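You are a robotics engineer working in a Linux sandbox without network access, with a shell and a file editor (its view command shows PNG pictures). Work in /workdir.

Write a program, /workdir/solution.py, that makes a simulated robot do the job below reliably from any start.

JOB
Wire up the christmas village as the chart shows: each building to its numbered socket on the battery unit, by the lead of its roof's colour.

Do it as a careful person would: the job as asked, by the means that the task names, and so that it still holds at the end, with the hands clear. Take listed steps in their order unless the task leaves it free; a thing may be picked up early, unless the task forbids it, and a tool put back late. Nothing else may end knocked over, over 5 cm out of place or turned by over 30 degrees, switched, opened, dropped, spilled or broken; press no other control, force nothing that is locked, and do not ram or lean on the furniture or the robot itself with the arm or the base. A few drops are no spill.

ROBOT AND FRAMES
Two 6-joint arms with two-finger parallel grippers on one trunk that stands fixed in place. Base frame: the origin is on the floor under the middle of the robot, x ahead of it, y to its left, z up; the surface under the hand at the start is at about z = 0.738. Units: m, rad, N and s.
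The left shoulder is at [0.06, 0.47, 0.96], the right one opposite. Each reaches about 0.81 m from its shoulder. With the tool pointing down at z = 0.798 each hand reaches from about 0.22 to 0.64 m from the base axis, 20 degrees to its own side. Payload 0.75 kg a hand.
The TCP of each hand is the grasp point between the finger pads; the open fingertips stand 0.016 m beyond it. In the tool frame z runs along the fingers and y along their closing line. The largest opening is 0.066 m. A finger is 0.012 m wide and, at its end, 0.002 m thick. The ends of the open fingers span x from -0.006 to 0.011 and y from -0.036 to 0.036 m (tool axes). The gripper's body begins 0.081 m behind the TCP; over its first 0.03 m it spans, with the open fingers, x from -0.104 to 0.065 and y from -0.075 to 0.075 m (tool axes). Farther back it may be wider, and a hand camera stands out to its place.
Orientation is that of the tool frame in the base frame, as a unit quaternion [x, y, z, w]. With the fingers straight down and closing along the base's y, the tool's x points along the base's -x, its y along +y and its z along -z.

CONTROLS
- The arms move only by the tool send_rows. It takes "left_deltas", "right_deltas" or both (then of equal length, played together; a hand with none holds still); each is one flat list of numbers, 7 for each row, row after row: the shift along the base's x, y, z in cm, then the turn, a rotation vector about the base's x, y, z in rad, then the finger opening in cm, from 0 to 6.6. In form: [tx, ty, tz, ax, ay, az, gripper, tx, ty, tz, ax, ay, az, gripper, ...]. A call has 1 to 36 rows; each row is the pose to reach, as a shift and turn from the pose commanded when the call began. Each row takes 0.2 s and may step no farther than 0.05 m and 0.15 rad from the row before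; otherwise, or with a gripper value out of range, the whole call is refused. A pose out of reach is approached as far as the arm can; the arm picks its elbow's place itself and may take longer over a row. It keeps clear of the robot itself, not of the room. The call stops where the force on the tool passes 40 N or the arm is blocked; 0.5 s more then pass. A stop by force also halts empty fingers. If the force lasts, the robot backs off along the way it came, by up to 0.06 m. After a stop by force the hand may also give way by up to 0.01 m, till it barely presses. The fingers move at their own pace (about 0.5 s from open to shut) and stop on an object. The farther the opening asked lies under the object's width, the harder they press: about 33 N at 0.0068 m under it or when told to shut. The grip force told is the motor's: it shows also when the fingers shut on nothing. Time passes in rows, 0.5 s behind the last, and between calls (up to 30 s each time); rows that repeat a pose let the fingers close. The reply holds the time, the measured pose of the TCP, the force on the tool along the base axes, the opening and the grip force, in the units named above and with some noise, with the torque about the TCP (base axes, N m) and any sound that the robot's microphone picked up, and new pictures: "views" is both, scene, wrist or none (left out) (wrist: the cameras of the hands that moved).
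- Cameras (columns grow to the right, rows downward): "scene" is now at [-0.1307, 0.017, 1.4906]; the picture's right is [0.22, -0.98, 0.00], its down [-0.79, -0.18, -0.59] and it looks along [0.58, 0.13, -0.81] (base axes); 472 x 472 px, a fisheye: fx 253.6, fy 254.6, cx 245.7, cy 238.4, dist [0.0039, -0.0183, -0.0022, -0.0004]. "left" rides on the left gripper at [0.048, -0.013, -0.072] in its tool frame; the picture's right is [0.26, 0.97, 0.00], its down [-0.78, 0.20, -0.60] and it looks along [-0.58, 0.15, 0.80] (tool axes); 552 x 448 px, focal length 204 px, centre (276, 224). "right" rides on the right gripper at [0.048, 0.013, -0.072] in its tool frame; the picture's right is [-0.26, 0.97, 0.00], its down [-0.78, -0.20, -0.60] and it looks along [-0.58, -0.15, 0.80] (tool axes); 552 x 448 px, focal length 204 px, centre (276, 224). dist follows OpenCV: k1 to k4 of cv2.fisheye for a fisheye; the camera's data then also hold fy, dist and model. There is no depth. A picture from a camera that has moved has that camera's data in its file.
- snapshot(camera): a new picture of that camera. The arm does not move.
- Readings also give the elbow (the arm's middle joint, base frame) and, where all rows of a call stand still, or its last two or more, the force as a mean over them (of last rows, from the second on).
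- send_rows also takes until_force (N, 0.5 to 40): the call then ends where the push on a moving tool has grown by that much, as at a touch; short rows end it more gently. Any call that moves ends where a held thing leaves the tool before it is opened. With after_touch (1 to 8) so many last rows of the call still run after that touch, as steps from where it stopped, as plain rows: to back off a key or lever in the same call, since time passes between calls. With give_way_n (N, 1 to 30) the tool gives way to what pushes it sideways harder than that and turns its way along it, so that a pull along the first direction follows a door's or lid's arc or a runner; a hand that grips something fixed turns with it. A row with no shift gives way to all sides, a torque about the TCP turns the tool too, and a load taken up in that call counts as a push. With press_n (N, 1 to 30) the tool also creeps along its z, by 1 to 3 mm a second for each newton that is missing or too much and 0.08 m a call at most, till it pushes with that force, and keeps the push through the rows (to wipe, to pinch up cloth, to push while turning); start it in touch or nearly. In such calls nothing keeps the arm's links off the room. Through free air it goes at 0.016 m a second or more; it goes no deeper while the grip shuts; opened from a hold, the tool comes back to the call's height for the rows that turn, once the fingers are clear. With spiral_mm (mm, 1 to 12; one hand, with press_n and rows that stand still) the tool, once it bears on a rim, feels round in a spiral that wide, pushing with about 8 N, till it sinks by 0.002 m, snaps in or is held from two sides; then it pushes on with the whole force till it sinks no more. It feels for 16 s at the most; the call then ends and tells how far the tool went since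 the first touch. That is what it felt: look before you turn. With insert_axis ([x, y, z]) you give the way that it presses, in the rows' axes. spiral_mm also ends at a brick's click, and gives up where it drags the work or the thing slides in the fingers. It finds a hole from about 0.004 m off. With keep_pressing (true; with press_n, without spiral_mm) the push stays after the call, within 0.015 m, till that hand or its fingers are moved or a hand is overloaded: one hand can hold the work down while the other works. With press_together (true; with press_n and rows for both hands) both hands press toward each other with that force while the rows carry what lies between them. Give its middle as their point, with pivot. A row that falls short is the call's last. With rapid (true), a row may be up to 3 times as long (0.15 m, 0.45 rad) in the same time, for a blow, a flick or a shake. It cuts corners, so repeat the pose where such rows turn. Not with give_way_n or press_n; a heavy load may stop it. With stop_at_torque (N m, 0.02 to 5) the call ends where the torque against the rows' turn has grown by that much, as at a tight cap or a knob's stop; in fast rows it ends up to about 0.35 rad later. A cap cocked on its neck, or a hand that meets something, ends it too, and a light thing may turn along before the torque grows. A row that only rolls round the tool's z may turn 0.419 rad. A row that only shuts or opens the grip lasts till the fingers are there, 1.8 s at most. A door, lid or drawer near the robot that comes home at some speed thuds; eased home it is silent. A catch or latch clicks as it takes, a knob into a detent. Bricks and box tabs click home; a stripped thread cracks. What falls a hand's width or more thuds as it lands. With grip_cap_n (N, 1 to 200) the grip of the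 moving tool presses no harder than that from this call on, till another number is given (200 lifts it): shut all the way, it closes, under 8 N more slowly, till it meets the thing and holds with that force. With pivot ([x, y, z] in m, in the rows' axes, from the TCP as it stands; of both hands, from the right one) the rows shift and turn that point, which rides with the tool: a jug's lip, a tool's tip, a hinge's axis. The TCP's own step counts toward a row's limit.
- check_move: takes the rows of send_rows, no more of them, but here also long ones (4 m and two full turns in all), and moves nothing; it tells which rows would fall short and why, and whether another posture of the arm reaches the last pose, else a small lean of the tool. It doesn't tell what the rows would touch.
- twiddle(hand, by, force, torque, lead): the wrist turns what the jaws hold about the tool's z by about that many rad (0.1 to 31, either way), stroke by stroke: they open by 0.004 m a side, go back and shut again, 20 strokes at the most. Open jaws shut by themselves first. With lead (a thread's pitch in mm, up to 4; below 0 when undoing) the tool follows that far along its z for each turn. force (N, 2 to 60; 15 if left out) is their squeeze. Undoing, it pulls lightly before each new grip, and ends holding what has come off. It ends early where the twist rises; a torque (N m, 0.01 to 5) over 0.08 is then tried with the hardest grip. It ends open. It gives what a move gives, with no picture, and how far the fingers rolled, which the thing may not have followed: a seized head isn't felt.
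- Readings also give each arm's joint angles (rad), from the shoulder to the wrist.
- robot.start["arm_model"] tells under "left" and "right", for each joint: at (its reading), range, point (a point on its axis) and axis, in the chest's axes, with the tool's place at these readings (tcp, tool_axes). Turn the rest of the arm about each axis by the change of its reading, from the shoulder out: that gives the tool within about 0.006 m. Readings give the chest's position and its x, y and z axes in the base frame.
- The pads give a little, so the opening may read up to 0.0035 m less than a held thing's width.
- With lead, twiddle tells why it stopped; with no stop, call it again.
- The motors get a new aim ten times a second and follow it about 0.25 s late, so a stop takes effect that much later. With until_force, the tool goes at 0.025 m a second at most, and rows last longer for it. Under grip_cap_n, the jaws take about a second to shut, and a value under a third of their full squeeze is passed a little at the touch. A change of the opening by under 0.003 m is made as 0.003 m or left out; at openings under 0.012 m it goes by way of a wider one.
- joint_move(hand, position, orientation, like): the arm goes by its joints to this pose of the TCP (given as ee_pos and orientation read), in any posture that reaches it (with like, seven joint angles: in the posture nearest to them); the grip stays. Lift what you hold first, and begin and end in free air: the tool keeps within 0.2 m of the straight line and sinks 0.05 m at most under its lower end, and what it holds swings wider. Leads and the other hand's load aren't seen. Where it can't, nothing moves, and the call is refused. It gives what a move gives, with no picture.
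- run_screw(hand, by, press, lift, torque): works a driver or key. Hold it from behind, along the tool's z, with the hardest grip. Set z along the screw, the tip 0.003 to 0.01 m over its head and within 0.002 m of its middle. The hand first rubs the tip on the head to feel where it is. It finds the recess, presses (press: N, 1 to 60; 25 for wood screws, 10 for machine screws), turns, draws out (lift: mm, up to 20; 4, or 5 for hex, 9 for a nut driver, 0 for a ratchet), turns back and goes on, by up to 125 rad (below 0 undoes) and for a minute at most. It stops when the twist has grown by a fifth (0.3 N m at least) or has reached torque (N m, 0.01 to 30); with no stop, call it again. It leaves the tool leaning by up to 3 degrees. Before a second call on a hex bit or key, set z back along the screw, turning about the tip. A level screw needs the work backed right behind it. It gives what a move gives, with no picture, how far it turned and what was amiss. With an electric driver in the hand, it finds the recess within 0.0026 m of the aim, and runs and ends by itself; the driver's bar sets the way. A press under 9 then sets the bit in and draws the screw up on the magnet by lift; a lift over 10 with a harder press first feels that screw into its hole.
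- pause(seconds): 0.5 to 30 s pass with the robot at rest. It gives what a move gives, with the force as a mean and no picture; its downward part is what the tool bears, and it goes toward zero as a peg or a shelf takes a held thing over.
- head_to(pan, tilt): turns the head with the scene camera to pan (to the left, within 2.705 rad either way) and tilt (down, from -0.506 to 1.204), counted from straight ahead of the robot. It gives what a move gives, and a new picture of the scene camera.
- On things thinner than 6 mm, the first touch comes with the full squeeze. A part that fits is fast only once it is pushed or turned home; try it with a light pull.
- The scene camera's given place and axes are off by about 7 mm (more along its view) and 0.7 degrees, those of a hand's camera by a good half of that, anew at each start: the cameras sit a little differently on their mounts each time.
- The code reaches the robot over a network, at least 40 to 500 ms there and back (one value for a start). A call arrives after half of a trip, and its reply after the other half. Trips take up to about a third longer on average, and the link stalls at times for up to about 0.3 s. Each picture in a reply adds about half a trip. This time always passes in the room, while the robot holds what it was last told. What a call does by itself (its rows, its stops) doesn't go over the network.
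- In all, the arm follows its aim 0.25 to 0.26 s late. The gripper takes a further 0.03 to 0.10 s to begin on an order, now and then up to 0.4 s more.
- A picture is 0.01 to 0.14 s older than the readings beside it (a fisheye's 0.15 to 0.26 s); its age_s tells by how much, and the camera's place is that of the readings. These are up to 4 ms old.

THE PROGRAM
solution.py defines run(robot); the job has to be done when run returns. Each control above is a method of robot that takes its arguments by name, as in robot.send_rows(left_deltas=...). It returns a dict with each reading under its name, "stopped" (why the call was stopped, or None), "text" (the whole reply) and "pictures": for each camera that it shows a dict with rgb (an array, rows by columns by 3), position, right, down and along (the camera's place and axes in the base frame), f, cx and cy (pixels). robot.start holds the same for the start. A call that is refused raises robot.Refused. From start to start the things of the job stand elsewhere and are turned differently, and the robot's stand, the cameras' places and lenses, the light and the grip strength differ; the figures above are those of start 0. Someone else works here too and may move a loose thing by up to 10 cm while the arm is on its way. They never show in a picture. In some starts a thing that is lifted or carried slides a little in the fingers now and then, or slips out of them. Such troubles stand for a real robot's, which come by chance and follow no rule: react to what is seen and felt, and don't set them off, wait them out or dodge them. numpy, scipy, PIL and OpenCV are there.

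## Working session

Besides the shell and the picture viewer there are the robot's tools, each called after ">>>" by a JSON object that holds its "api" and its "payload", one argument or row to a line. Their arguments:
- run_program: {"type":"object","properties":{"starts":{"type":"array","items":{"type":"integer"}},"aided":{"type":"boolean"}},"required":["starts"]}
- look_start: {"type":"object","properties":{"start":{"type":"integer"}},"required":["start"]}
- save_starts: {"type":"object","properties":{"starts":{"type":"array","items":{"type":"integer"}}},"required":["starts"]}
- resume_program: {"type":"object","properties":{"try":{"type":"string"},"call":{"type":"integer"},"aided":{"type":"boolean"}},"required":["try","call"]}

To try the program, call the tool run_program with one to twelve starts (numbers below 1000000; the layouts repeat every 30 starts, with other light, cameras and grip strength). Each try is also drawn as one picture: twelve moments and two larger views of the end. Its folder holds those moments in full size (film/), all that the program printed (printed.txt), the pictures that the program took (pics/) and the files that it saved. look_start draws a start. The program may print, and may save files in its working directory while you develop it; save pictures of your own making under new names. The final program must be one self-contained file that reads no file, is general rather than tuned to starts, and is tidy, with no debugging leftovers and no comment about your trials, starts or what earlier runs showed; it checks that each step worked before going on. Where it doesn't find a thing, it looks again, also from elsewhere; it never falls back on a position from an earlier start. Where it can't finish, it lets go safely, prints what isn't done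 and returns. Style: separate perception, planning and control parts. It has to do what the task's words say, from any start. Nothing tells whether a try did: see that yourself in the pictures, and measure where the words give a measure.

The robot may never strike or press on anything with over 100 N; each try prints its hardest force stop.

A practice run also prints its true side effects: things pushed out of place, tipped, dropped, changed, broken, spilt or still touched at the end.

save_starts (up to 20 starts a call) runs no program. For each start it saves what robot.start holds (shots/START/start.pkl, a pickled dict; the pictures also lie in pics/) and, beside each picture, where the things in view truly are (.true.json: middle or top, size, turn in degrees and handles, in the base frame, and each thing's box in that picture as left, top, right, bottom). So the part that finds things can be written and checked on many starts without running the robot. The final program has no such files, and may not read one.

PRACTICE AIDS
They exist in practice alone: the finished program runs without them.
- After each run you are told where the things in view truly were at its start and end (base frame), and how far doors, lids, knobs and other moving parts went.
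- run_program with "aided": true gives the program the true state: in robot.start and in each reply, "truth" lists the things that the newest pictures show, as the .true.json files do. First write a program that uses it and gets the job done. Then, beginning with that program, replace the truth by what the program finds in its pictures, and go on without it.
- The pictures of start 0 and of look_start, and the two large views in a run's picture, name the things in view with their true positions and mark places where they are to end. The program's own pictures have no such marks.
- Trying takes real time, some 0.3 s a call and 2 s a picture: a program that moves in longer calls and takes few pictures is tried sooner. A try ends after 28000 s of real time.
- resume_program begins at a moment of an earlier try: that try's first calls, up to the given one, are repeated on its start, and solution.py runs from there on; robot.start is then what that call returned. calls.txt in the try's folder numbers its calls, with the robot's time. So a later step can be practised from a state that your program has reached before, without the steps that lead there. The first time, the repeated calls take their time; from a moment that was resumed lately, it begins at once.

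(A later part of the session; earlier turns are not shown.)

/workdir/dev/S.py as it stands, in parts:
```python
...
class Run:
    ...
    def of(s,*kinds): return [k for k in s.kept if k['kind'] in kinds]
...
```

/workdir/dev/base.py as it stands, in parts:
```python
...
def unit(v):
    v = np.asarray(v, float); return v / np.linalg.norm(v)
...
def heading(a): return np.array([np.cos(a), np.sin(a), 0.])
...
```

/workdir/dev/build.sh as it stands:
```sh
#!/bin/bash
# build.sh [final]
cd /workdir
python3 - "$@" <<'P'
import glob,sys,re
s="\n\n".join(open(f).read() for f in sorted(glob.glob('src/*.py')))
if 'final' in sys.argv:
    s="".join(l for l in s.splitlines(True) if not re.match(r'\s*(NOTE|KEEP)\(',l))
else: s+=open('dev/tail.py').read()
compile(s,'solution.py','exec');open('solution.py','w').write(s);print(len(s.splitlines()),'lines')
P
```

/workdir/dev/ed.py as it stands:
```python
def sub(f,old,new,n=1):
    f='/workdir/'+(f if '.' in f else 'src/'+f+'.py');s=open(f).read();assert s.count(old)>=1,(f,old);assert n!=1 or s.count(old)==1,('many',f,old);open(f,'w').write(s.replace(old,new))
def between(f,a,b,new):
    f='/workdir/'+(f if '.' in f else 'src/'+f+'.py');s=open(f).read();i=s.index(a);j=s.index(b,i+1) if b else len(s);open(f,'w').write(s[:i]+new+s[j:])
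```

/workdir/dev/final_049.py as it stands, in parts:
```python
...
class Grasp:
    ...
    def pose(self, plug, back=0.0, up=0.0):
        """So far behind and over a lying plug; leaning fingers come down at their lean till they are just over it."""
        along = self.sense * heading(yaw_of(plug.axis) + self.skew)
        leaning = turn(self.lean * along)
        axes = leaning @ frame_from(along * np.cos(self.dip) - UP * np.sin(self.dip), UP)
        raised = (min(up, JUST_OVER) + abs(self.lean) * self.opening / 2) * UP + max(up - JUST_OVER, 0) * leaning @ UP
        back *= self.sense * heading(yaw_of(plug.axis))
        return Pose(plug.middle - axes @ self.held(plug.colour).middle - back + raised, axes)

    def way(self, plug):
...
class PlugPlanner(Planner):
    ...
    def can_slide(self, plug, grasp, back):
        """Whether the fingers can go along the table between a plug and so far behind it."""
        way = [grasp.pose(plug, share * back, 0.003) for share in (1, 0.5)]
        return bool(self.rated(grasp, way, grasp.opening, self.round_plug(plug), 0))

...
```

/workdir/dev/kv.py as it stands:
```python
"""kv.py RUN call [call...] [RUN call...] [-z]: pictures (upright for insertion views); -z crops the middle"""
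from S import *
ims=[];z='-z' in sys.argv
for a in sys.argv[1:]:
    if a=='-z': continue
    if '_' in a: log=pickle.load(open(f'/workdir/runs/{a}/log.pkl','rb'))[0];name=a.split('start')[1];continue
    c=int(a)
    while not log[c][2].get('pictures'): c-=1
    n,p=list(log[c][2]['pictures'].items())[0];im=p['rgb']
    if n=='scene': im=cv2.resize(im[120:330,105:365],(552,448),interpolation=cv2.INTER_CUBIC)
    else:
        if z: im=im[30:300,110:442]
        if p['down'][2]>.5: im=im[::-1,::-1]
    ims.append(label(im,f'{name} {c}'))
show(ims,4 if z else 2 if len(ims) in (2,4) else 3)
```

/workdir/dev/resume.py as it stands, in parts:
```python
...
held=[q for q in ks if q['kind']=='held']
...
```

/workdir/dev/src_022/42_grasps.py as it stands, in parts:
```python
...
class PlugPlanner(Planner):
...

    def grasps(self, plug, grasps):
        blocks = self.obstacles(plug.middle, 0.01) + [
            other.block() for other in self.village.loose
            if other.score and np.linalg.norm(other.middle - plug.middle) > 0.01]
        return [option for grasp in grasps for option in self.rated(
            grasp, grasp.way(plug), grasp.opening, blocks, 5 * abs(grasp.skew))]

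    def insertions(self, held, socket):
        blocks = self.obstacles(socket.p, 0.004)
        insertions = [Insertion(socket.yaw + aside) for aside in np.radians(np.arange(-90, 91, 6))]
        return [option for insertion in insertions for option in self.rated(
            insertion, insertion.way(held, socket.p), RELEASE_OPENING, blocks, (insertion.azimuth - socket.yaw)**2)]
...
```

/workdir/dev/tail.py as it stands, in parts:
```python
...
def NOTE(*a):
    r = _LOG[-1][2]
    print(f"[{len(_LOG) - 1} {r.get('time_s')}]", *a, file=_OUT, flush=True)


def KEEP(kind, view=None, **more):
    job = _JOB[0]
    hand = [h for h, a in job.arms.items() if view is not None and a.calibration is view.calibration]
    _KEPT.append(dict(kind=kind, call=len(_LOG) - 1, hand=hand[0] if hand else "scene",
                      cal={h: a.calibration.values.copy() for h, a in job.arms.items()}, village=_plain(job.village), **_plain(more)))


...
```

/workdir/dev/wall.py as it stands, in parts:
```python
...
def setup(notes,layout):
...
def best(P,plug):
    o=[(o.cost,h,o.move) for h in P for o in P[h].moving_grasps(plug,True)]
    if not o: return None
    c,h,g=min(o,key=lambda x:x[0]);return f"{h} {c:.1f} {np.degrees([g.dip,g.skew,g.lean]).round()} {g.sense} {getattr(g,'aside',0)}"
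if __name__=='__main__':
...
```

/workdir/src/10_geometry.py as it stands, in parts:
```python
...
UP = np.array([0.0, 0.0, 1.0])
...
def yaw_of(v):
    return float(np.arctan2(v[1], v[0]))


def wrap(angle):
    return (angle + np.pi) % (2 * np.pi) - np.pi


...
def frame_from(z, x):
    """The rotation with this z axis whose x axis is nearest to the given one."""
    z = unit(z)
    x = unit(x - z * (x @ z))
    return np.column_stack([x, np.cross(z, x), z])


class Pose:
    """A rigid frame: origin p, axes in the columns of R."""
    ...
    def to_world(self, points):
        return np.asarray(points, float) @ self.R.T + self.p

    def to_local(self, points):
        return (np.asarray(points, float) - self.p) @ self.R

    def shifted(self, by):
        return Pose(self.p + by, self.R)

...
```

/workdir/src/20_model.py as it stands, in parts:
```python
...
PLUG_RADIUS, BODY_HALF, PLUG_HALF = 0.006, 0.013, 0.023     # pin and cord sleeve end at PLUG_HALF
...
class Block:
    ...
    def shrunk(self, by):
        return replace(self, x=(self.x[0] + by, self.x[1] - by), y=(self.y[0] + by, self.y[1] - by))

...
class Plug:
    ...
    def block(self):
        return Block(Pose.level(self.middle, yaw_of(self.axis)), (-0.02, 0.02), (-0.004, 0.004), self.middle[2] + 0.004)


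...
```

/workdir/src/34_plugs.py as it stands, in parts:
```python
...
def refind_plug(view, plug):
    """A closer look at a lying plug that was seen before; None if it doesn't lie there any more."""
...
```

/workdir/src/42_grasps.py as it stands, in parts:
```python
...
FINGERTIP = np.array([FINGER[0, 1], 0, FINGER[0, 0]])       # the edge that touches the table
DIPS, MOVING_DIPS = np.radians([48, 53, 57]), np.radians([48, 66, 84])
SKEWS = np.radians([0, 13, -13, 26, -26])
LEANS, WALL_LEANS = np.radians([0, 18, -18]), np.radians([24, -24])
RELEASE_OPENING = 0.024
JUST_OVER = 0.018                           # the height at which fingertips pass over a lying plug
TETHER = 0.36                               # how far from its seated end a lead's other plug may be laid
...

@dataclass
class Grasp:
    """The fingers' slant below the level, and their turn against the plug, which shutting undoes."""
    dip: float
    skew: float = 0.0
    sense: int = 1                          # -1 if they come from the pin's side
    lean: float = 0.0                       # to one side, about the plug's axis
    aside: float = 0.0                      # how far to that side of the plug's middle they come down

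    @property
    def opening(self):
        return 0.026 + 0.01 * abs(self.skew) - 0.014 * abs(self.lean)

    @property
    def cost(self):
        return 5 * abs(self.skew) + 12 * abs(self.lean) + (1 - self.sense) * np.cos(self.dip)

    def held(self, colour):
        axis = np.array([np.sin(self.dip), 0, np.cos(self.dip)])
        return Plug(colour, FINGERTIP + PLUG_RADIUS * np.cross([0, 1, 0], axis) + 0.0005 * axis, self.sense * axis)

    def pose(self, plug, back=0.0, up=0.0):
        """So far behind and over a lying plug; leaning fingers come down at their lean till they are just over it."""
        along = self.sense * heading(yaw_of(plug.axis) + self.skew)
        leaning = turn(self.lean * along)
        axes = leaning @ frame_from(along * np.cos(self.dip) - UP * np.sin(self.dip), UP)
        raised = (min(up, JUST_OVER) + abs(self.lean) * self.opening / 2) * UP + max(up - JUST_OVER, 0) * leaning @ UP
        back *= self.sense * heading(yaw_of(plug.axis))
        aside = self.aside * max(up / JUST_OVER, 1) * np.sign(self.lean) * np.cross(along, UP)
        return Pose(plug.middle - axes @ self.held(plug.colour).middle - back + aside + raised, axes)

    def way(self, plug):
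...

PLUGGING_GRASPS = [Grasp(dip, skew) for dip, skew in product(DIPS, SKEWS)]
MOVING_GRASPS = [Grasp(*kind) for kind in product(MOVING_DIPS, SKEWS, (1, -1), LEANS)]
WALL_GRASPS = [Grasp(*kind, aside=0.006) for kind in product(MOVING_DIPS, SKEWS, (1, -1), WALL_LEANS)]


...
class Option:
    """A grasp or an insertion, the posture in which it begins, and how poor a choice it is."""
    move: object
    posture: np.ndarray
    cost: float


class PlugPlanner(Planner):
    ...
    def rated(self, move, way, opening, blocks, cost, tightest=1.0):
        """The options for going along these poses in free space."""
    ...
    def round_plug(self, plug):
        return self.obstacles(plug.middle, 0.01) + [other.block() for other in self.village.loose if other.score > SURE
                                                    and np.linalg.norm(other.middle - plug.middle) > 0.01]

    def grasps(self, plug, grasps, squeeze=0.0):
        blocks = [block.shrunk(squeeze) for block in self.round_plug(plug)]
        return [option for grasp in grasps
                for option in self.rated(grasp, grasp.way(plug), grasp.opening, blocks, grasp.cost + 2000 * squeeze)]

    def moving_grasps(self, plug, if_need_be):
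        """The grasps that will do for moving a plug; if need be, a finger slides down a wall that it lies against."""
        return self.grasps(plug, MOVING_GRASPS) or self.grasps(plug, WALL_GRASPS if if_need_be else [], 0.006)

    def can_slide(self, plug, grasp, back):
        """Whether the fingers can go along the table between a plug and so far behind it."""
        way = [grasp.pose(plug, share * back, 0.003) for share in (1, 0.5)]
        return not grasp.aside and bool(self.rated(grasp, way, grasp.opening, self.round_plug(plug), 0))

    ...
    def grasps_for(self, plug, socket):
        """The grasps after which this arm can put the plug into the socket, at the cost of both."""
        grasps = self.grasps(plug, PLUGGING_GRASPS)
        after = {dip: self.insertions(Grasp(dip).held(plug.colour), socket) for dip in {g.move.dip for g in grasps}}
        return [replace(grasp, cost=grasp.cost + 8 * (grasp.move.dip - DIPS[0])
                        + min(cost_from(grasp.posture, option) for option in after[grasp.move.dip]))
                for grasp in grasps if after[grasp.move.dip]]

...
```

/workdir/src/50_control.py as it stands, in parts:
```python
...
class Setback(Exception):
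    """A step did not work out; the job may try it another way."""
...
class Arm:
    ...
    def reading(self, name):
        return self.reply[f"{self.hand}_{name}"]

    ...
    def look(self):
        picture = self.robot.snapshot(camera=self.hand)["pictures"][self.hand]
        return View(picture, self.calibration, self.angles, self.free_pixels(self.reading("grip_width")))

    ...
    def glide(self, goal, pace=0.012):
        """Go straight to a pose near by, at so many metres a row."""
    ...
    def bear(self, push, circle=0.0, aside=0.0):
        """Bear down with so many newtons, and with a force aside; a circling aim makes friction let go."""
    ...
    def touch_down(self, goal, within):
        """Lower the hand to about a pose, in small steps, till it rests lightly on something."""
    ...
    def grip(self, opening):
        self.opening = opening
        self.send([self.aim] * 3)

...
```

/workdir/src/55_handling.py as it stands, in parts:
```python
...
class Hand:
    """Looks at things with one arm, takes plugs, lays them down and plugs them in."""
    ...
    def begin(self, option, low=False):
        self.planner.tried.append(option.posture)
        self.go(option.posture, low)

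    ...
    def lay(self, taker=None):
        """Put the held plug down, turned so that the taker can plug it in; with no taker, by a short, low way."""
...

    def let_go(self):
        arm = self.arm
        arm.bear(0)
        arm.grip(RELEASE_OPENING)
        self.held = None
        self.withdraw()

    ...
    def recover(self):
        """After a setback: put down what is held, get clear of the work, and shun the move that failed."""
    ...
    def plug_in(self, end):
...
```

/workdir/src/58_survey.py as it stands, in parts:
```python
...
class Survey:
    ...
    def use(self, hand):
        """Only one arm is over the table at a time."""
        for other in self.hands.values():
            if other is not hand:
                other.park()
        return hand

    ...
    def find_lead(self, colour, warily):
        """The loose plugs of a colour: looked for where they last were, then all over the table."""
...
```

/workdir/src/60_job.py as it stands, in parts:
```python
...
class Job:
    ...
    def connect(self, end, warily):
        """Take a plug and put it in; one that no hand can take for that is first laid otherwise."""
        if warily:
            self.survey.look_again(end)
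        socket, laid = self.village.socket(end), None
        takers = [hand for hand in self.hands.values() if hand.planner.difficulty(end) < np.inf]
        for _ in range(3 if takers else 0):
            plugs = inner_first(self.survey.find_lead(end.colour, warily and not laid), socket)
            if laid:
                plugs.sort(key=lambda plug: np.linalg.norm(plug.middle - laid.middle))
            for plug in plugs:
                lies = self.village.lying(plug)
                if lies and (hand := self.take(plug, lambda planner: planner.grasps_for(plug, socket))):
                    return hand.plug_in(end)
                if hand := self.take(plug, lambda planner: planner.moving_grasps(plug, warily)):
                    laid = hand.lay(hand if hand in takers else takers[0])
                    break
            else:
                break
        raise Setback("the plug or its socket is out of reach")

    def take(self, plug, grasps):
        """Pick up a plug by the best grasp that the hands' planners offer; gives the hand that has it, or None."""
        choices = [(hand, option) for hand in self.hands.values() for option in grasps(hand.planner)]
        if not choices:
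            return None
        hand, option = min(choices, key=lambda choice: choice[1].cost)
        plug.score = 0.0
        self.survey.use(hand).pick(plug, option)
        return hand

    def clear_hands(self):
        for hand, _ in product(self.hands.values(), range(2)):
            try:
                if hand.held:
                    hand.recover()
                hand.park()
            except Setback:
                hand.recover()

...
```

View /workdir/dev/v/a.png

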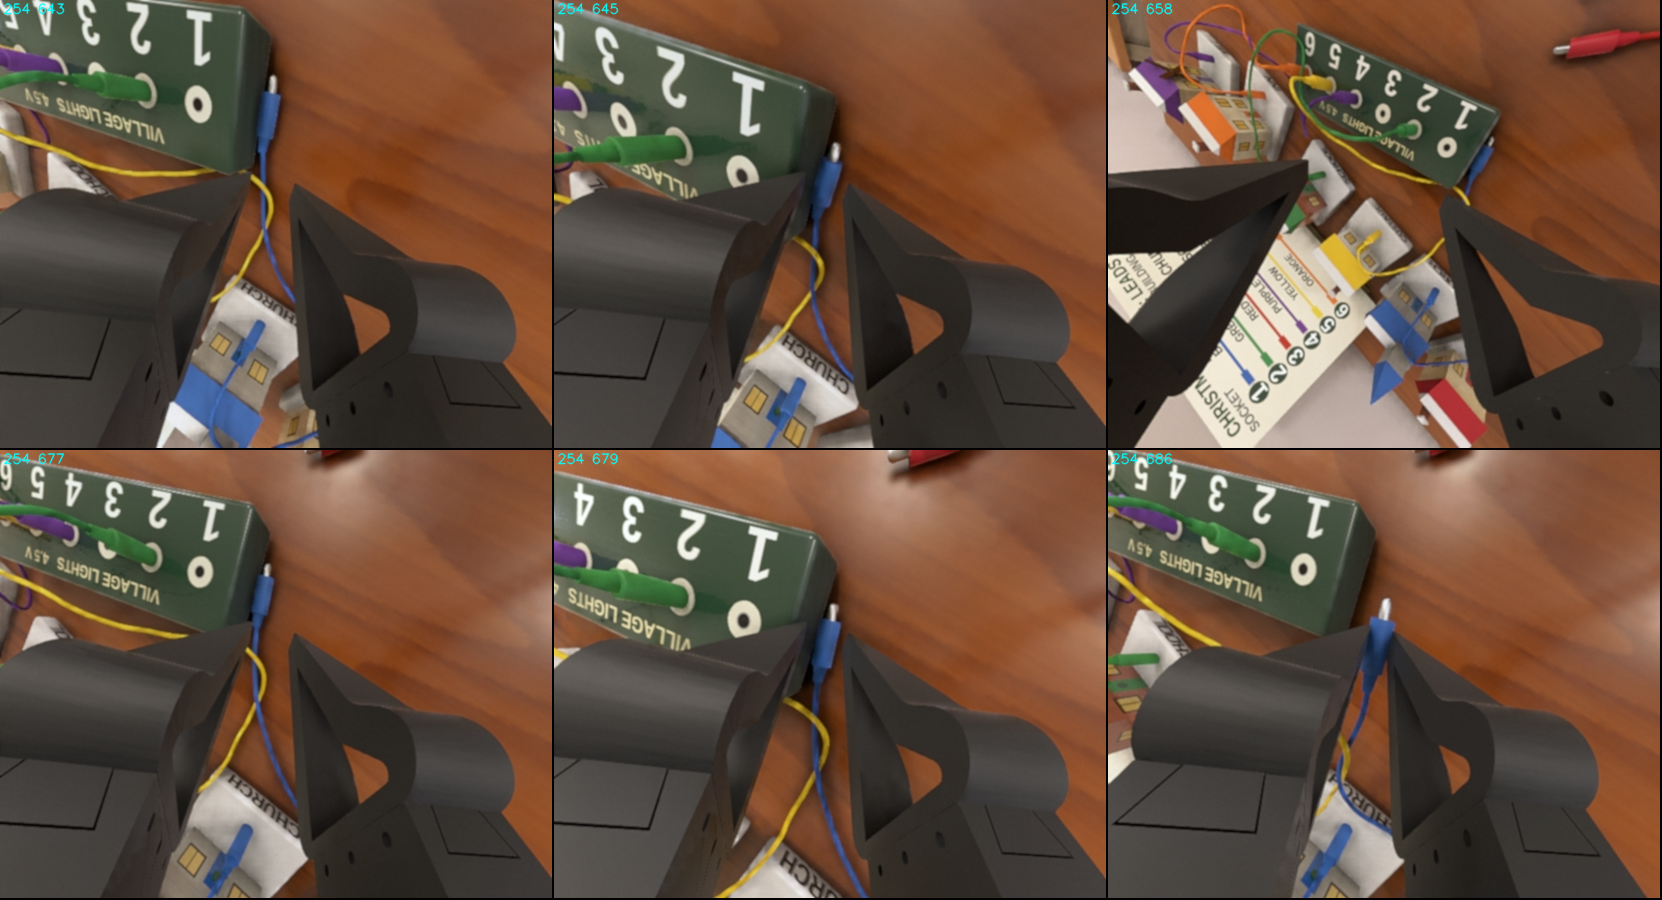

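```bash
cd /workdir/dev; rm -rf src_057; cp -r ../src src_057; cat > e.py <<'EOF'
from ed import *
sub('42_grasps','''LEANS, WALL_LEANS = np.radians([0, 18, -18]), np.radians([24, -24])
''','''LEANS = np.radians([0, 18, -18])
''')
sub('42_grasps','''RELEASE_OPENING = 0.024
''','''RELEASE_OPENING, PINCH_OPENING = 0.024, 0.038
''')
sub('42_grasps','''    aside: float = 0.0                      # how far to that side of the plug's middle they come down
''','')
sub('42_grasps','''        aside = self.aside * max(up / JUST_OVER, 1) * np.sign(self.lean) * np.cross(along, UP)
        return Pose(plug.middle - axes @ self.held(plug.colour).middle - back + aside + raised, axes)
''','''        return Pose(plug.middle - axes @ self.held(plug.colour).middle - back + raised, axes)
''')
sub('42_grasps','''PLUGGING_GRASPS = [Grasp(dip, skew) for dip, skew in product(DIPS, SKEWS)]
''','''@dataclass
class Pinch:
    """A hold on both ends of a lying plug's body, from one side: no finger has to get between it and a wall."""
    dip: float                              # over a right angle, the hand leans toward its camera
    side: int

    def pose(self, plug, out=0.0, up=0.0):
        """With the fingertips so far to the hand's side of the plug, and so far over its pin and sleeve."""
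        along = heading(yaw_of(plug.axis) + self.side * np.pi / 2)
        axes = frame_from(along * np.cos(self.dip) - UP * np.sin(self.dip), along)
        outward = -heading(yaw_of(axes[:, 2]))
        return Pose(plug.middle - axes @ (FINGERTIP + [0.005, 0, 0.003]) + (out + 0.0015) * outward + up * UP, axes)

    def way(self, plug):
        """Down to a plug, and out into the open with it."""
        return [self.pose(plug, 0.03, 0.055), self.pose(plug, 0, 0.012), self.pose(plug), self.pose(plug, 0.03, 0.002)]


PINCHES = [Pinch(dip, side) for dip, side in product(np.radians([52, 62, 72, 106]), (1, -1))]
PLUGGING_GRASPS = [Grasp(dip, skew) for dip, skew in product(DIPS, SKEWS)]
''')
sub('42_grasps','''WALL_GRASPS = [Grasp(*kind, aside=0.006) for kind in product(MOVING_DIPS, SKEWS, (1, -1), WALL_LEANS)]
''','')
sub('42_grasps','"""A grasp or an insertion, the posture','"""A grasp, a pinch or an insertion, the posture')
between('42_grasps','    def grasps(self, plug, grasps, squeeze','    def can_slide','''    def grasps(self, plug, grasps):
        blocks = self.round_plug(plug)
        return [option for grasp in grasps
                for option in self.rated(grasp, grasp.way(plug), grasp.opening, blocks, grasp.cost)]

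    def pinches(self, plug):
        """The ways to draw a plug off a wall, which the fingertips may brush."""
        blocks = [block.shrunk(0.003) for block in self.round_plug(plug)]
        return [option for pinch in PINCHES for option in self.rated(pinch, pinch.way(plug), PINCH_OPENING, blocks, 0)]

''')
sub('42_grasps','return not grasp.aside and bool(','return bool(')
sub('55_handling','''    def let_go(self):
        arm = self.arm
        arm.bear(0)
        arm.grip(RELEASE_OPENING)
''','''    def draw_out(self, plug, option):
        """Draw a plug away from a wall that it lies against; gives it as it should then lie."""
        arm, pinch = self.arm, option.move
        NOTE("DRAW", arm.hand, plug, np.degrees(pinch.dip), pinch.side, option.cost)
        arm.grip(PINCH_OPENING)
        self.begin(option)
        plug = refind_plug(arm.look(), plug) or plug
        _, over, on, out = pinch.way(plug)
        arm.glide(over)
        KEEP("pinch", arm.look(), plug=plug)
        arm.touch_down(on, 0.006)
        arm.grip(0)
        NOTE("  pinched", arm.reading("grip_width"), np.round((arm.pose.p - on.p) * 1e3, 1))
        KEEP("pinch", arm.look(), plug=plug)
        arm.glide(arm.pose.shifted(out.p - on.p), 0.004)
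        KEEP("pinch", arm.look(), plug=plug)
        drawn = arm.reading("grip_width") > BODY_HALF
        self.let_go(PINCH_OPENING)
        if not drawn:
            raise Setback(f"the {plug.colour} plug could not be drawn into the open")
        self.village.loose.insert(0, replace(plug, middle=plug.middle + (out.p - on.p) * [1, 1, 0], score=1.0))
        return self.village.loose[0]

    def let_go(self, opening=RELEASE_OPENING):
        arm = self.arm
        arm.bear(0)
        arm.grip(opening)
''')
between('60_job','                if lies and (hand := self.take','    def clear_hands','''                if lies and (hand := self.take(plug, lambda planner: planner.grasps_for(plug, socket))):
                    return hand.plug_in(end)
                if hand := self.take(plug, lambda planner: planner.grasps(plug, MOVING_GRASPS)):
                    laid = hand.lay(hand if hand in takers else takers[0])
                    break
                if lies and warily and self.take(plug, lambda planner: planner.pinches(plug), Hand.draw_out):
                    laid = plug
                    break
            else:
                break
        raise Setback("the plug or its socket is out of reach")

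    def take(self, plug, options, action=Hand.pick):
        """Take a plug by the best option that the hands' planners offer; gives the hand that did, or None."""
        choices = [(hand, option) for hand in self.hands.values() for option in options(hand.planner)]
        if not choices:
            return None
        hand, option = min(choices, key=lambda choice: choice[1].cost)
        plug.score = 0.0
        action(self.survey.use(hand), plug, option)
        return hand

''')
sub('55_handling','''that it lies against; gives it as it should then lie."""''','''that it lies against."""''')
sub('55_handling','''        return self.village.loose[0]
''','')
EOF
python e.py
python - <<'EOF'
s=open('wall.py').read()
s=s.replace('''    o=[(o.cost,h,o.move) for h in P for o in P[h].moving_grasps(plug,True)]
    if not o: return None
''','''    o=[(o.cost,h,o.move) for h in P for o in P[h].grasps(plug,MOVING_GRASPS)]
    if not o:
        o=[(o.cost,h,o.move) for h in P for o in P[h].pinches(plug)]
        if not o: return None
        c,h,g=min(o,key=lambda x:x[0]);return f"P{h[0]} {c:.1f} {np.degrees(g.dip):.0f}"
''')
open('wall.py','w').write(s)
EOF
python wall.py -v
python resume.py 058_start254 613 "end=End('blue',True);job.connect(end,True);print('seated',end in village.seated, end in village.unsnapped)"
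```

```text
[  0.23 131.21 -30.  ] Pl 1.1 52
051_start194 | 0.004 | uL:Pl 1.8 52 | uR:None | uF-0.08:Pr 1.8 52 | uF0.08:Pl 2.3 62 | uB-0.08:None | uB0:None | uB0.08:Pl 3.4 106 | purpleF:Pr 2.3 62 | greenF:None | blueF:Pl 2.7 72 | blueS:None
051_start194 | 0.007 | uL:Pl 0.3 52 | uR:None | uF-0.08:Pr 0.3 52 | uF0.08:Pl 0.8 62 | uB-0.08:None | uB0:None | uB0.08:Pl 2.1 106 | purpleF:Pr 0.8 62 | greenF:None | blueF:Pl 1.2 72 | blueS:None
047_start105 | 0.004 | uL:Pl 1.8 52 | uR:Pr 1.8 52 | uF-0.08:Pr 1.8 52 | uF0.08:Pl 1.8 52 | uB-0.08:None | uB0:None | uB0.08:None | purpleF:None | greenF:None | blueF:Pl 1.8 52 | blueS:None
047_start105 | 0.007 | uL:Pl 0.3 52 | uR:Pr 0.3 52 | uF-0.08:Pr 0.3 52 | uF0.08:Pr 0.3 52 | uB-0.08:None | uB0:None | uB0.08:None | purpleF:None | greenF:None | blueF:Pl 0.3 52 | blueS:None
2389 lines
```

>>> {"api": "resume_program", "payload": {
  "try": "058_start254",
  "call": 613
}}

```text
start 254: the program ran to its end; ended at 1112 s after 82 calls; force stops 1, the hardest at 40 N; side effects: none; picture: runs/059_start254/film.png
truly, at the start (base frame, m): red lead middle [0.217, 0.283, 0.702]; red plug middle [0.296, 0.158, 0.738], turned -138.0 degrees; red plug middle [0.324, 0.183, 0.738], turned -136.0 degrees; blue lead middle [0.41, 0.427, 0.734]; blue plug middle [0.401, 0.282, 0.738], turned -176.0 degrees; blue plug middle [0.439, 0.288, 0.738], turned -170.0 degrees; yellow lead middle [0.46, 0.423, 0.734]; yellow plug middle [0.475, 0.28, 0.738], turned -175.0 degrees; yellow plug middle [0.51, 0.288, 0.738], turned -165.0 degrees; green lead middle [0.294, -0.154, 0.734]; green plug middle [0.294, -0.01, 0.738], turned -7.0 degrees; green plug middle [0.331, -0.014, 0.738], turned -7.0 degrees; orange lead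 middle [0.483, -0.27, 0.734]; orange plug middle [0.422, -0.143, 0.738], turned 15.0 degrees; orange plug middle [0.456, -0.126, 0.738], turned 15.0 degrees; purple lead middle [0.512, -0.256, 0.735]
truly, at the end (base frame, m): red lead middle [0.217, 0.283, 0.702]; blue lead middle [0.534, 0.296, 0.784]; blue plug middle [0.582, 0.3, 0.763], turned 98.0 degrees; blue plug middle [0.432, 0.181, 0.781], turned -87.0 degrees; yellow lead middle [0.519, 0.168, 0.803]; yellow plug middle [0.595, 0.182, 0.763], turned 89.0 degrees; green lead middle [0.523, 0.024, 0.801]; green plug middle [0.447, 0.145, 0.785], turned -176.0 degrees; green plug middle [0.618, 0.053, 0.768], turned 36.0 degrees; orange lead middle [0.561, -0.144, 0.787]; purple lead middle [0.552, -0.087, 0.77]; purple plug middle [0.47, 0.067, 0.782], turned 116.0 degrees; battery unit middle [0.46, 0.085, 0.75], turned -71.0 degrees; model cottage middle [0.635, 0.183, 0.781], turned -89.0 degrees; model church middle [0.622, 0.304, 0.811], turned -85.0 degrees; model school middle [0.66, 0.045, 0.787], turned -100.0 degrees
seated True False
```

```bash
cd /workdir; grep -A22 DRAW runs/059_start254/notes.txt | cut -c1-200; grep -E "INSERT green|HOME|SHOULDER|STANDS" runs/058_start254/notes.txt | grep -A5 "green" | cut -c1-160; cd dev; python - <<'EOF'
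from S import *
R=Run('059_start254');ks=R.of('pinch');c=[k['call'] for k in ks]+[k['call'] for k in R.of('leads') if k['call']>ks[-1]['call']][:1]
os.system('python kv.py 059_start254 '+' '.join(map(str,c))+' -z')
EOF
```

```text
[347 None] INSERT green lead at the building [0.6112 0.0496 0.7526] -26 1.4641408847149153
[377 632.4]   SHOULDER 0.0003 []
[384 None]   STANDS [ 1.7  1.  14.2] [ 5.1 -6.3] 0.5 []
[388 645.7]   SHOULDER 0.0051 []
[393 652.1]   HOME True 8 [-1.5  0.3 -2.9] []
[424 None] INSERT green lead at the battery unit [0.4504 0.1413 0.7706] 50 1.7025189508744623
[450 741.2]   HOME False 29 [ -2.2  -0.9 -10.7] []
[455 749.8]   SHOULDER 0.0013 []
[458 753.2]   HOME True 8 [-0.7  2.3 -1.6] []
[504 819.8]   HOME True 14 [-0.2 -0.4 -6.1] []
[555 896.1]   HOME True 17 [-0.7 -0.3 -6.3] []Traceback (most recent call last):
  File "<stdin>", line 2, in <module>
IndexError: list index out of range
```

View /workdir/dev/v/a.png

```text
The path /workdir/dev/v/a.png does not exist. Please provide a valid path.
```

```bash
cd /workdir; grep -E "PICK|INSPECT|shut|LAY|UNIT" runs/059_start254/notes.txt | cut -c1-200; grep -E "PICK|INSPECT|SETBACK" runs/051_start194/notes.txt | grep blue | head -5 | cut -c1-180; ls -la runs/051_start194/ runs/055_start194 | grep -E "log|:"; sed -n 570,585p runs/057_start224/calls.txt
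```

```text
[3 None] UNIT [[-0.0, 1.0], [-0.0, 1.0]]
[15 None] INSPECT 3 [0.41   0.2145 0.7406] Plug(colour='blue', middle=array([0.4099, 0.2141, 0.7413]), axis=array([-0.9916, -0.1124,  0.0632]), score=1.0)
[15 None] PICK left Plug(colour='blue', middle=array([0.4099, 0.2141, 0.7406]), axis=array([-0.9936, -0.1127,  0.    ]), score=0.0) [ 48.   0. -18.] 8.499754884447349
[28 1028.1]   shut 0.0099 33.0 [-0.2  0.7 -1. ]
[30 None] LAY left Plug(colour='blue', middle=array([0.3894, 0.2644, 0.7406]), axis=array([-0.9702,  0.2421,  0.    ]), score=1.0)
[44 None] PICK left Plug(colour='blue', middle=array([0.3907, 0.2597, 0.7406]), axis=array([-0.9413,  0.3375,  0.    ]), score=0.0) [53.  0.  0.] 3.3366244657825925
[56 1075.8]   shut 0.0102 33.2 [-0.6  0.8 -0.3]
[542 None] PICK left Plug(colour='blue', middle=array([0.4047, 0.2807, 0.7459]), axis=array([-0.016 , -0.9999,  0.    ]), score=0.0) [48.  0.  0.] 1.7873740943152274
[587 None] SETBACK blue lead at the battery unit the plug or its socket is out of reach
[606 None] INSPECT 3 [0.4283 0.2083 0.7459] Plug(colour='blue', middle=array([0.4295, 0.209 , 0.7477]), axis=array([-0.9638, -0.2641,  0.037 ]), score=0.9066848278045654)
[606 None] SETBACK blue lead at the battery unit the plug or its socket is out of reach
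[625 None] INSPECT 3 [0.4283 0.2085 0.7459] Plug(colour='blue', middle=array([0.4289, 0.2089, 0.7473]), axis=array([-0.9601, -0.2796, -0.0074]), score=0.9159822583198547)
runs/051_start194/:
drwxr-xr-x   2 agent agent   4096 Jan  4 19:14 .
drwxr-xr-x 190 agent agent   4096 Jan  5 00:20 ..
-rw-r--r--   1 agent agent  38553 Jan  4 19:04 notes.txt
-rw-r--r--   1 agent agent    128 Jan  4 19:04 printed.txt
-rw-r--r--   1 agent agent 113857 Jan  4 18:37 solution.py
runs/055_start194:
drwxr-xr-x   4 agent agent      4096 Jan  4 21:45 .
drwxr-xr-x 190 agent agent      4096 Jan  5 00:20 ..
drwxr-xr-x   2 agent agent      4096 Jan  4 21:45 film
-rw-r--r--   1 agent agent 130697851 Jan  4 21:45 log.pkl
-rw-r--r--   1 agent agent     38907 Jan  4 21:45 notes.txt
drwxr-xr-x   2 agent agent     16384 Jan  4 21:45 pics
-rw-r--r--   1 agent agent        42 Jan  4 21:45 printed.txt
-rw-r--r--   1 agent agent    115331 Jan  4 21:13 solution.py
570 1074.9 s pause
571 1076.5 s send_rows
572 1076.8 s snapshot
573 1079.9 s send_rows
574 1081.2 s pause
575 1081.5 s snapshot
576 1084.9 s send_rows
577 1086.1 s pause
578 1086.4 s snapshot
579 1089.4 s send_rows
580 1090.7 s pause
581 1090.9 s snapshot
582 1093.2 s send_rows
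583 1094.5 s pause
584 1094.8 s snapshot
585 1098.7 s send_rows
```

```bash
cd /workdir/dev; cat > t_pinch.txt <<'EOF'
ALL=list(PINCHES)
def where(tag):
    p=survey.find_lead('blue',True)[0];NOTE('WHERE',tag,np.round(village.unit.to_local(p.middle)*1e3,1),round(np.degrees(wrap(yaw_of(p.axis)-village.unit.yaw))));return p
def to_wall(hand,plug,option):
    arm,pinch=hand.arm,option.move
    arm.grip(PINCH_OPENING);hand.begin(option);plug=refind_plug(arm.look(),plug) or plug
    _,over,on,out=pinch.way(plug);arm.glide(over);arm.touch_down(on,0.006);arm.grip(0);NOTE('  pinched(setup)',arm.reading('grip_width'))
    goal=Plug('blue',np.r_[village.unit.to_world(np.array([0,.1305,0]))[:2],plug.middle[2]],heading(village.unit.yaw+np.pi),1.0)
    rest=arm.pose.p[2]-on.p[2]
    for _ in range(2): arm.glide(pinch.pose(goal,0,rest+.001),.003)
    village.loose.insert(0,goal);hand.let_go(PINCH_OPENING)
for dip in (52,62,72,106):
    try:
        PINCHES[:]=ALL[:2]
        job.take((p:=where('start')),lambda pl:[o for o in pl.pinches(p) if o.move.pose(p).R[1,2]<0],to_wall)
        PINCHES[:]=[x for x in ALL if round(np.degrees(x.dip))==dip]
        NOTE('TAKEN',bool(job.take((p:=where('wall')),lambda pl:pl.pinches(p),Hand.draw_out)))
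    except Setback as e:
        NOTE('SETBACK',e);[h.recover() for h in hands.values()]
where('end')
EOF
python resume.py 058_start254 613 "$(cat t_pinch.txt)"
```

```text
2389 lines
```

>>> {"api": "resume_program", "payload": {
  "try": "058_start254",
  "call": 613
}}

```text
start 254: the program ran to its end; ended at 1350 s after 267 calls; force stops 0; side effects: none; picture: runs/060_start254/film.png
truly, at the start (base frame, m): red lead middle [0.217, 0.283, 0.702]; red plug middle [0.296, 0.158, 0.738], turned -138.0 degrees; red plug middle [0.324, 0.183, 0.738], turned -136.0 degrees; blue lead middle [0.41, 0.427, 0.734]; blue plug middle [0.401, 0.282, 0.738], turned -176.0 degrees; blue plug middle [0.439, 0.288, 0.738], turned -170.0 degrees; yellow lead middle [0.46, 0.423, 0.734]; yellow plug middle [0.475, 0.28, 0.738], turned -175.0 degrees; yellow plug middle [0.51, 0.288, 0.738], turned -165.0 degrees; green lead middle [0.294, -0.154, 0.734]; green plug middle [0.294, -0.01, 0.738], turned -7.0 degrees; green plug middle [0.331, -0.014, 0.738], turned -7.0 degrees; orange lead middle [0.483, -0.27, 0.734]; orange plug middle [0.422, -0.143, 0.738], turned 15.0 degrees; orange plug middle [0.456, -0.126, 0.738], turned 15.0 degrees; purple lead middle [0.512, -0.256, 0.735]
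truly, at the end (base frame, m): red lead middle [0.217, 0.283, 0.702]; red plug middle [0.296, 0.158, 0.738], turned -138.0 degrees; red plug middle [0.324, 0.183, 0.738], turned -136.0 degrees; blue lead middle [0.557, 0.331, 0.765]; blue plug middle [0.408, 0.237, 0.738], turned -84.0 degrees; yellow lead middle [0.532, 0.182, 0.779]; yellow plug middle [0.595, 0.182, 0.763], turned 89.0 degrees; green lead middle [0.523, 0.022, 0.801]; green plug middle [0.448, 0.143, 0.785], turned -177.0 degrees; green plug middle [0.618, 0.053, 0.768], turned 36.0 degrees; orange lead middle [0.561, -0.145, 0.786]; purple lead middle [0.552, -0.088, 0.77]; battery unit middle [0.461, 0.083, 0.75], turned -71.0 degrees; model church middle [0.622, 0.304, 0.811], turned -85.0 degrees; model cottage middle [0.635, 0.183, 0.781], turned -89.0 degrees; model bakery middle [0.632, 0.439, 0.787], turned -88.0 degrees
```

```bash
cd /workdir; grep -E "WHERE|DRAW|pinched|TAKEN|SETBACK|CRASH|TROUBLE" runs/060_start254/notes.txt | sed 's/Plug(.*score=0.0)//' | cut -c1-200; cd dev; python - <<'EOF'
from S import *
R=Run('060_start254');ks=R.of('pinch');c=[k['call'] for k in ks]
os.system('python kv.py 060_start254 '+' '.join(map(str,c))+' -z')
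EOF
```

```text
[15 None] WHERE start [-15.4 141.6 -30. ] 168
[28 1016.1]   pinched(setup) 0.0
[46 None] WHERE wall [-28.5 130.1 -30. ] -176
[46 None] DRAW left  52.0 1 0.7705459417093181
[59 1059.4]   pinched 0.0248 [ 0.8  1.3 -1.8]
[65 1066.7] TAKEN True
[78 None] WHERE start [-27.5 159.6 -30. ] 168
[91 1103.7]   pinched(setup) 0.0
[109 None] WHERE wall [-35.3 130.2 -30. ] 179
[109 None] DRAW left  62.0 1 2.561821058766896
[121 1146.0]   pinched 0.0248 [ 0.3  0.5 -1.4]
[127 1153.5] TAKEN True
[140 None] WHERE start [-36.5 160.9 -30. ] 167
[154 1190.9]   pinched(setup) 0.025
[172 None] WHERE wall [ -1.2 128.8 -30. ] 178
[172 None] DRAW left  72.0 1 3.229710875436549
[184 1233.6]   pinched 0.0248 [ 0.4  1.6 -1.1]
[190 1241.0] TAKEN True
[203 None] WHERE start [ -3.2 159.9 -30. ] 166
[216 1276.2]   pinched(setup) 0.0248
[234 None] WHERE wall [ -2.1 129.6 -30. ] 179
[234 None] DRAW left  106.0 -1 2.630079360081287
[248 1326.3]   pinched 0.0248 [ 1.9  0.1 -1. ]
[254 1333.8] TAKEN True
[267 None] WHERE end [ -3.2 159.9 -30. ] 166
```

View /workdir/dev/v/a.png

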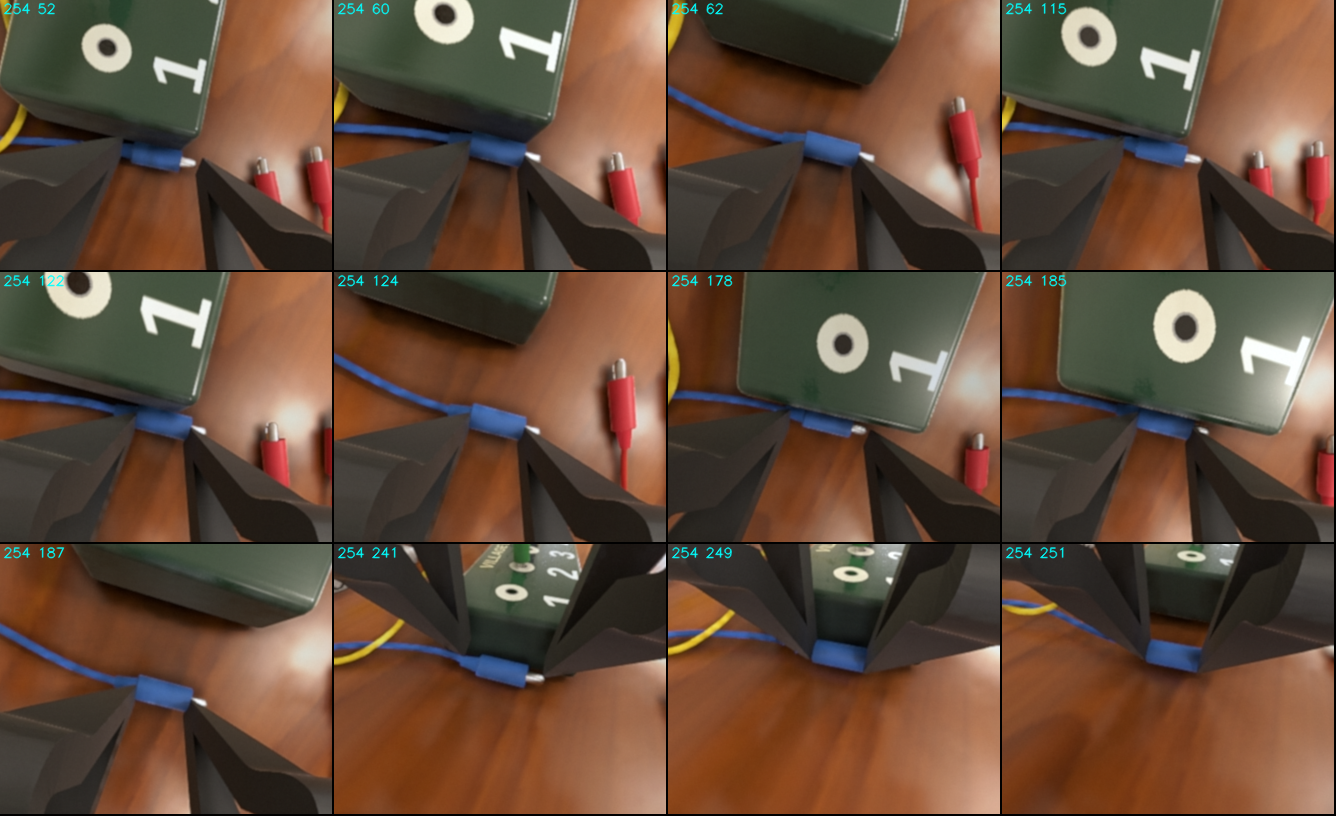

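```bash
cd /workdir/dev; cat > x1.py <<'EOF'
from wall import *
@dataclass
class G2(Grasp):
    aside: float=0.006
    def pose(self,plug,back=0.,up=0.):
        along=self.sense*heading(yaw_of(plug.axis)+self.skew)
        return Grasp.pose(self,plug,back,up).shifted(self.aside*max(up/JUST_OVER,1)*np.sign(self.lean)*np.cross(along,UP))
W=[G2(*k) for k in product(MOVING_DIPS,SKEWS,(1,-1),np.radians([24,-24]))]
@dataclass
class P2(Pinch):
    far: float=0.03
    def way(self,plug): return [self.pose(plug,self.far*abs(np.cos(self.dip))*1.6,.055),self.pose(plug,0,.012),self.pose(plug),self.pose(plug,self.far,.002)]
PP=[P2(d,s,f) for d,s,f in product(np.radians([35,44,52,62,72,78,100,106,116,128]),(1,-1),(.03,.015))]
for notes,lay in (('051_start194',14),('047_start105',15),('056_start103',13),('056_start81',21)):
    P,v=setup(f'/workdir/runs/{notes}/notes.txt',lay);z=v.table+PLUG_RADIUS;gap=.006
    cases=[('uL',v.unit,[0,.125+gap],0),('uR',v.unit,[0,-.125-gap],0)]+[(f'uB{y}',v.unit,[.036+gap,y],90) for y in (-.08,0,.08)]
    cases+=[(f'{c}F',f,[-.022-gap,0.01],90) for c,f in v.buildings.items()]+[('blueS',v.buildings['blue'],[-.01,.05+gap],0)]
    out=[]
    for n,f,xy,a in cases:
        pl=Plug('blue',np.r_[f.to_world(np.r_[xy,0])[:2],z],heading(f.yaw+np.radians(a)),.9)
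        if best(P,pl): continue
        w=any(p.rated(g,g.way(pl),g.opening,[b.shrunk(.006) for b in p.round_plug(pl)],0) for p in P.values() for g in W)
        q=sorted({(round(np.degrees(g.dip)),g.far) for p in P.values() for g in PP if p.rated(g,g.way(pl),PINCH_OPENING,[b.shrunk(.003) for b in p.round_plug(pl)],0)})
        out.append(f'{n}: wall={w} {q}')
    print(notes,*out,sep='\n   ')
EOF
python x1.py
```

```text
051_start194
   uR: wall=True []
   uB-0.08: wall=False []
   uB0: wall=True []
   greenF: wall=True [(62, 0.015)]
   redF: wall=True []
   blueS: wall=True []
047_start105
   uB-0.08: wall=True [(100, 0.015)]
   uB0: wall=False []
   uB0.08: wall=False []
   purpleF: wall=True []
   greenF: wall=True [(72, 0.015), (78, 0.015)]
   yellowF: wall=True []
   blueS: wall=True []
056_start103
   uR: wall=True []
   uB-0.08: wall=False []
   uB0: wall=True []
   uB0.08: wall=False [(100, 0.015), (100, 0.03)]
   greenF: wall=True []
   redF: wall=True [(116, 0.015)]
   blueS: wall=True []
056_start81
   uB-0.08: wall=False []
   uB0: wall=False []
   uB0.08: wall=False []
   greenF: wall=True [(128, 0.015), (128, 0.03)]
   yellowF: wall=False []
   blueS: wall=True []
```

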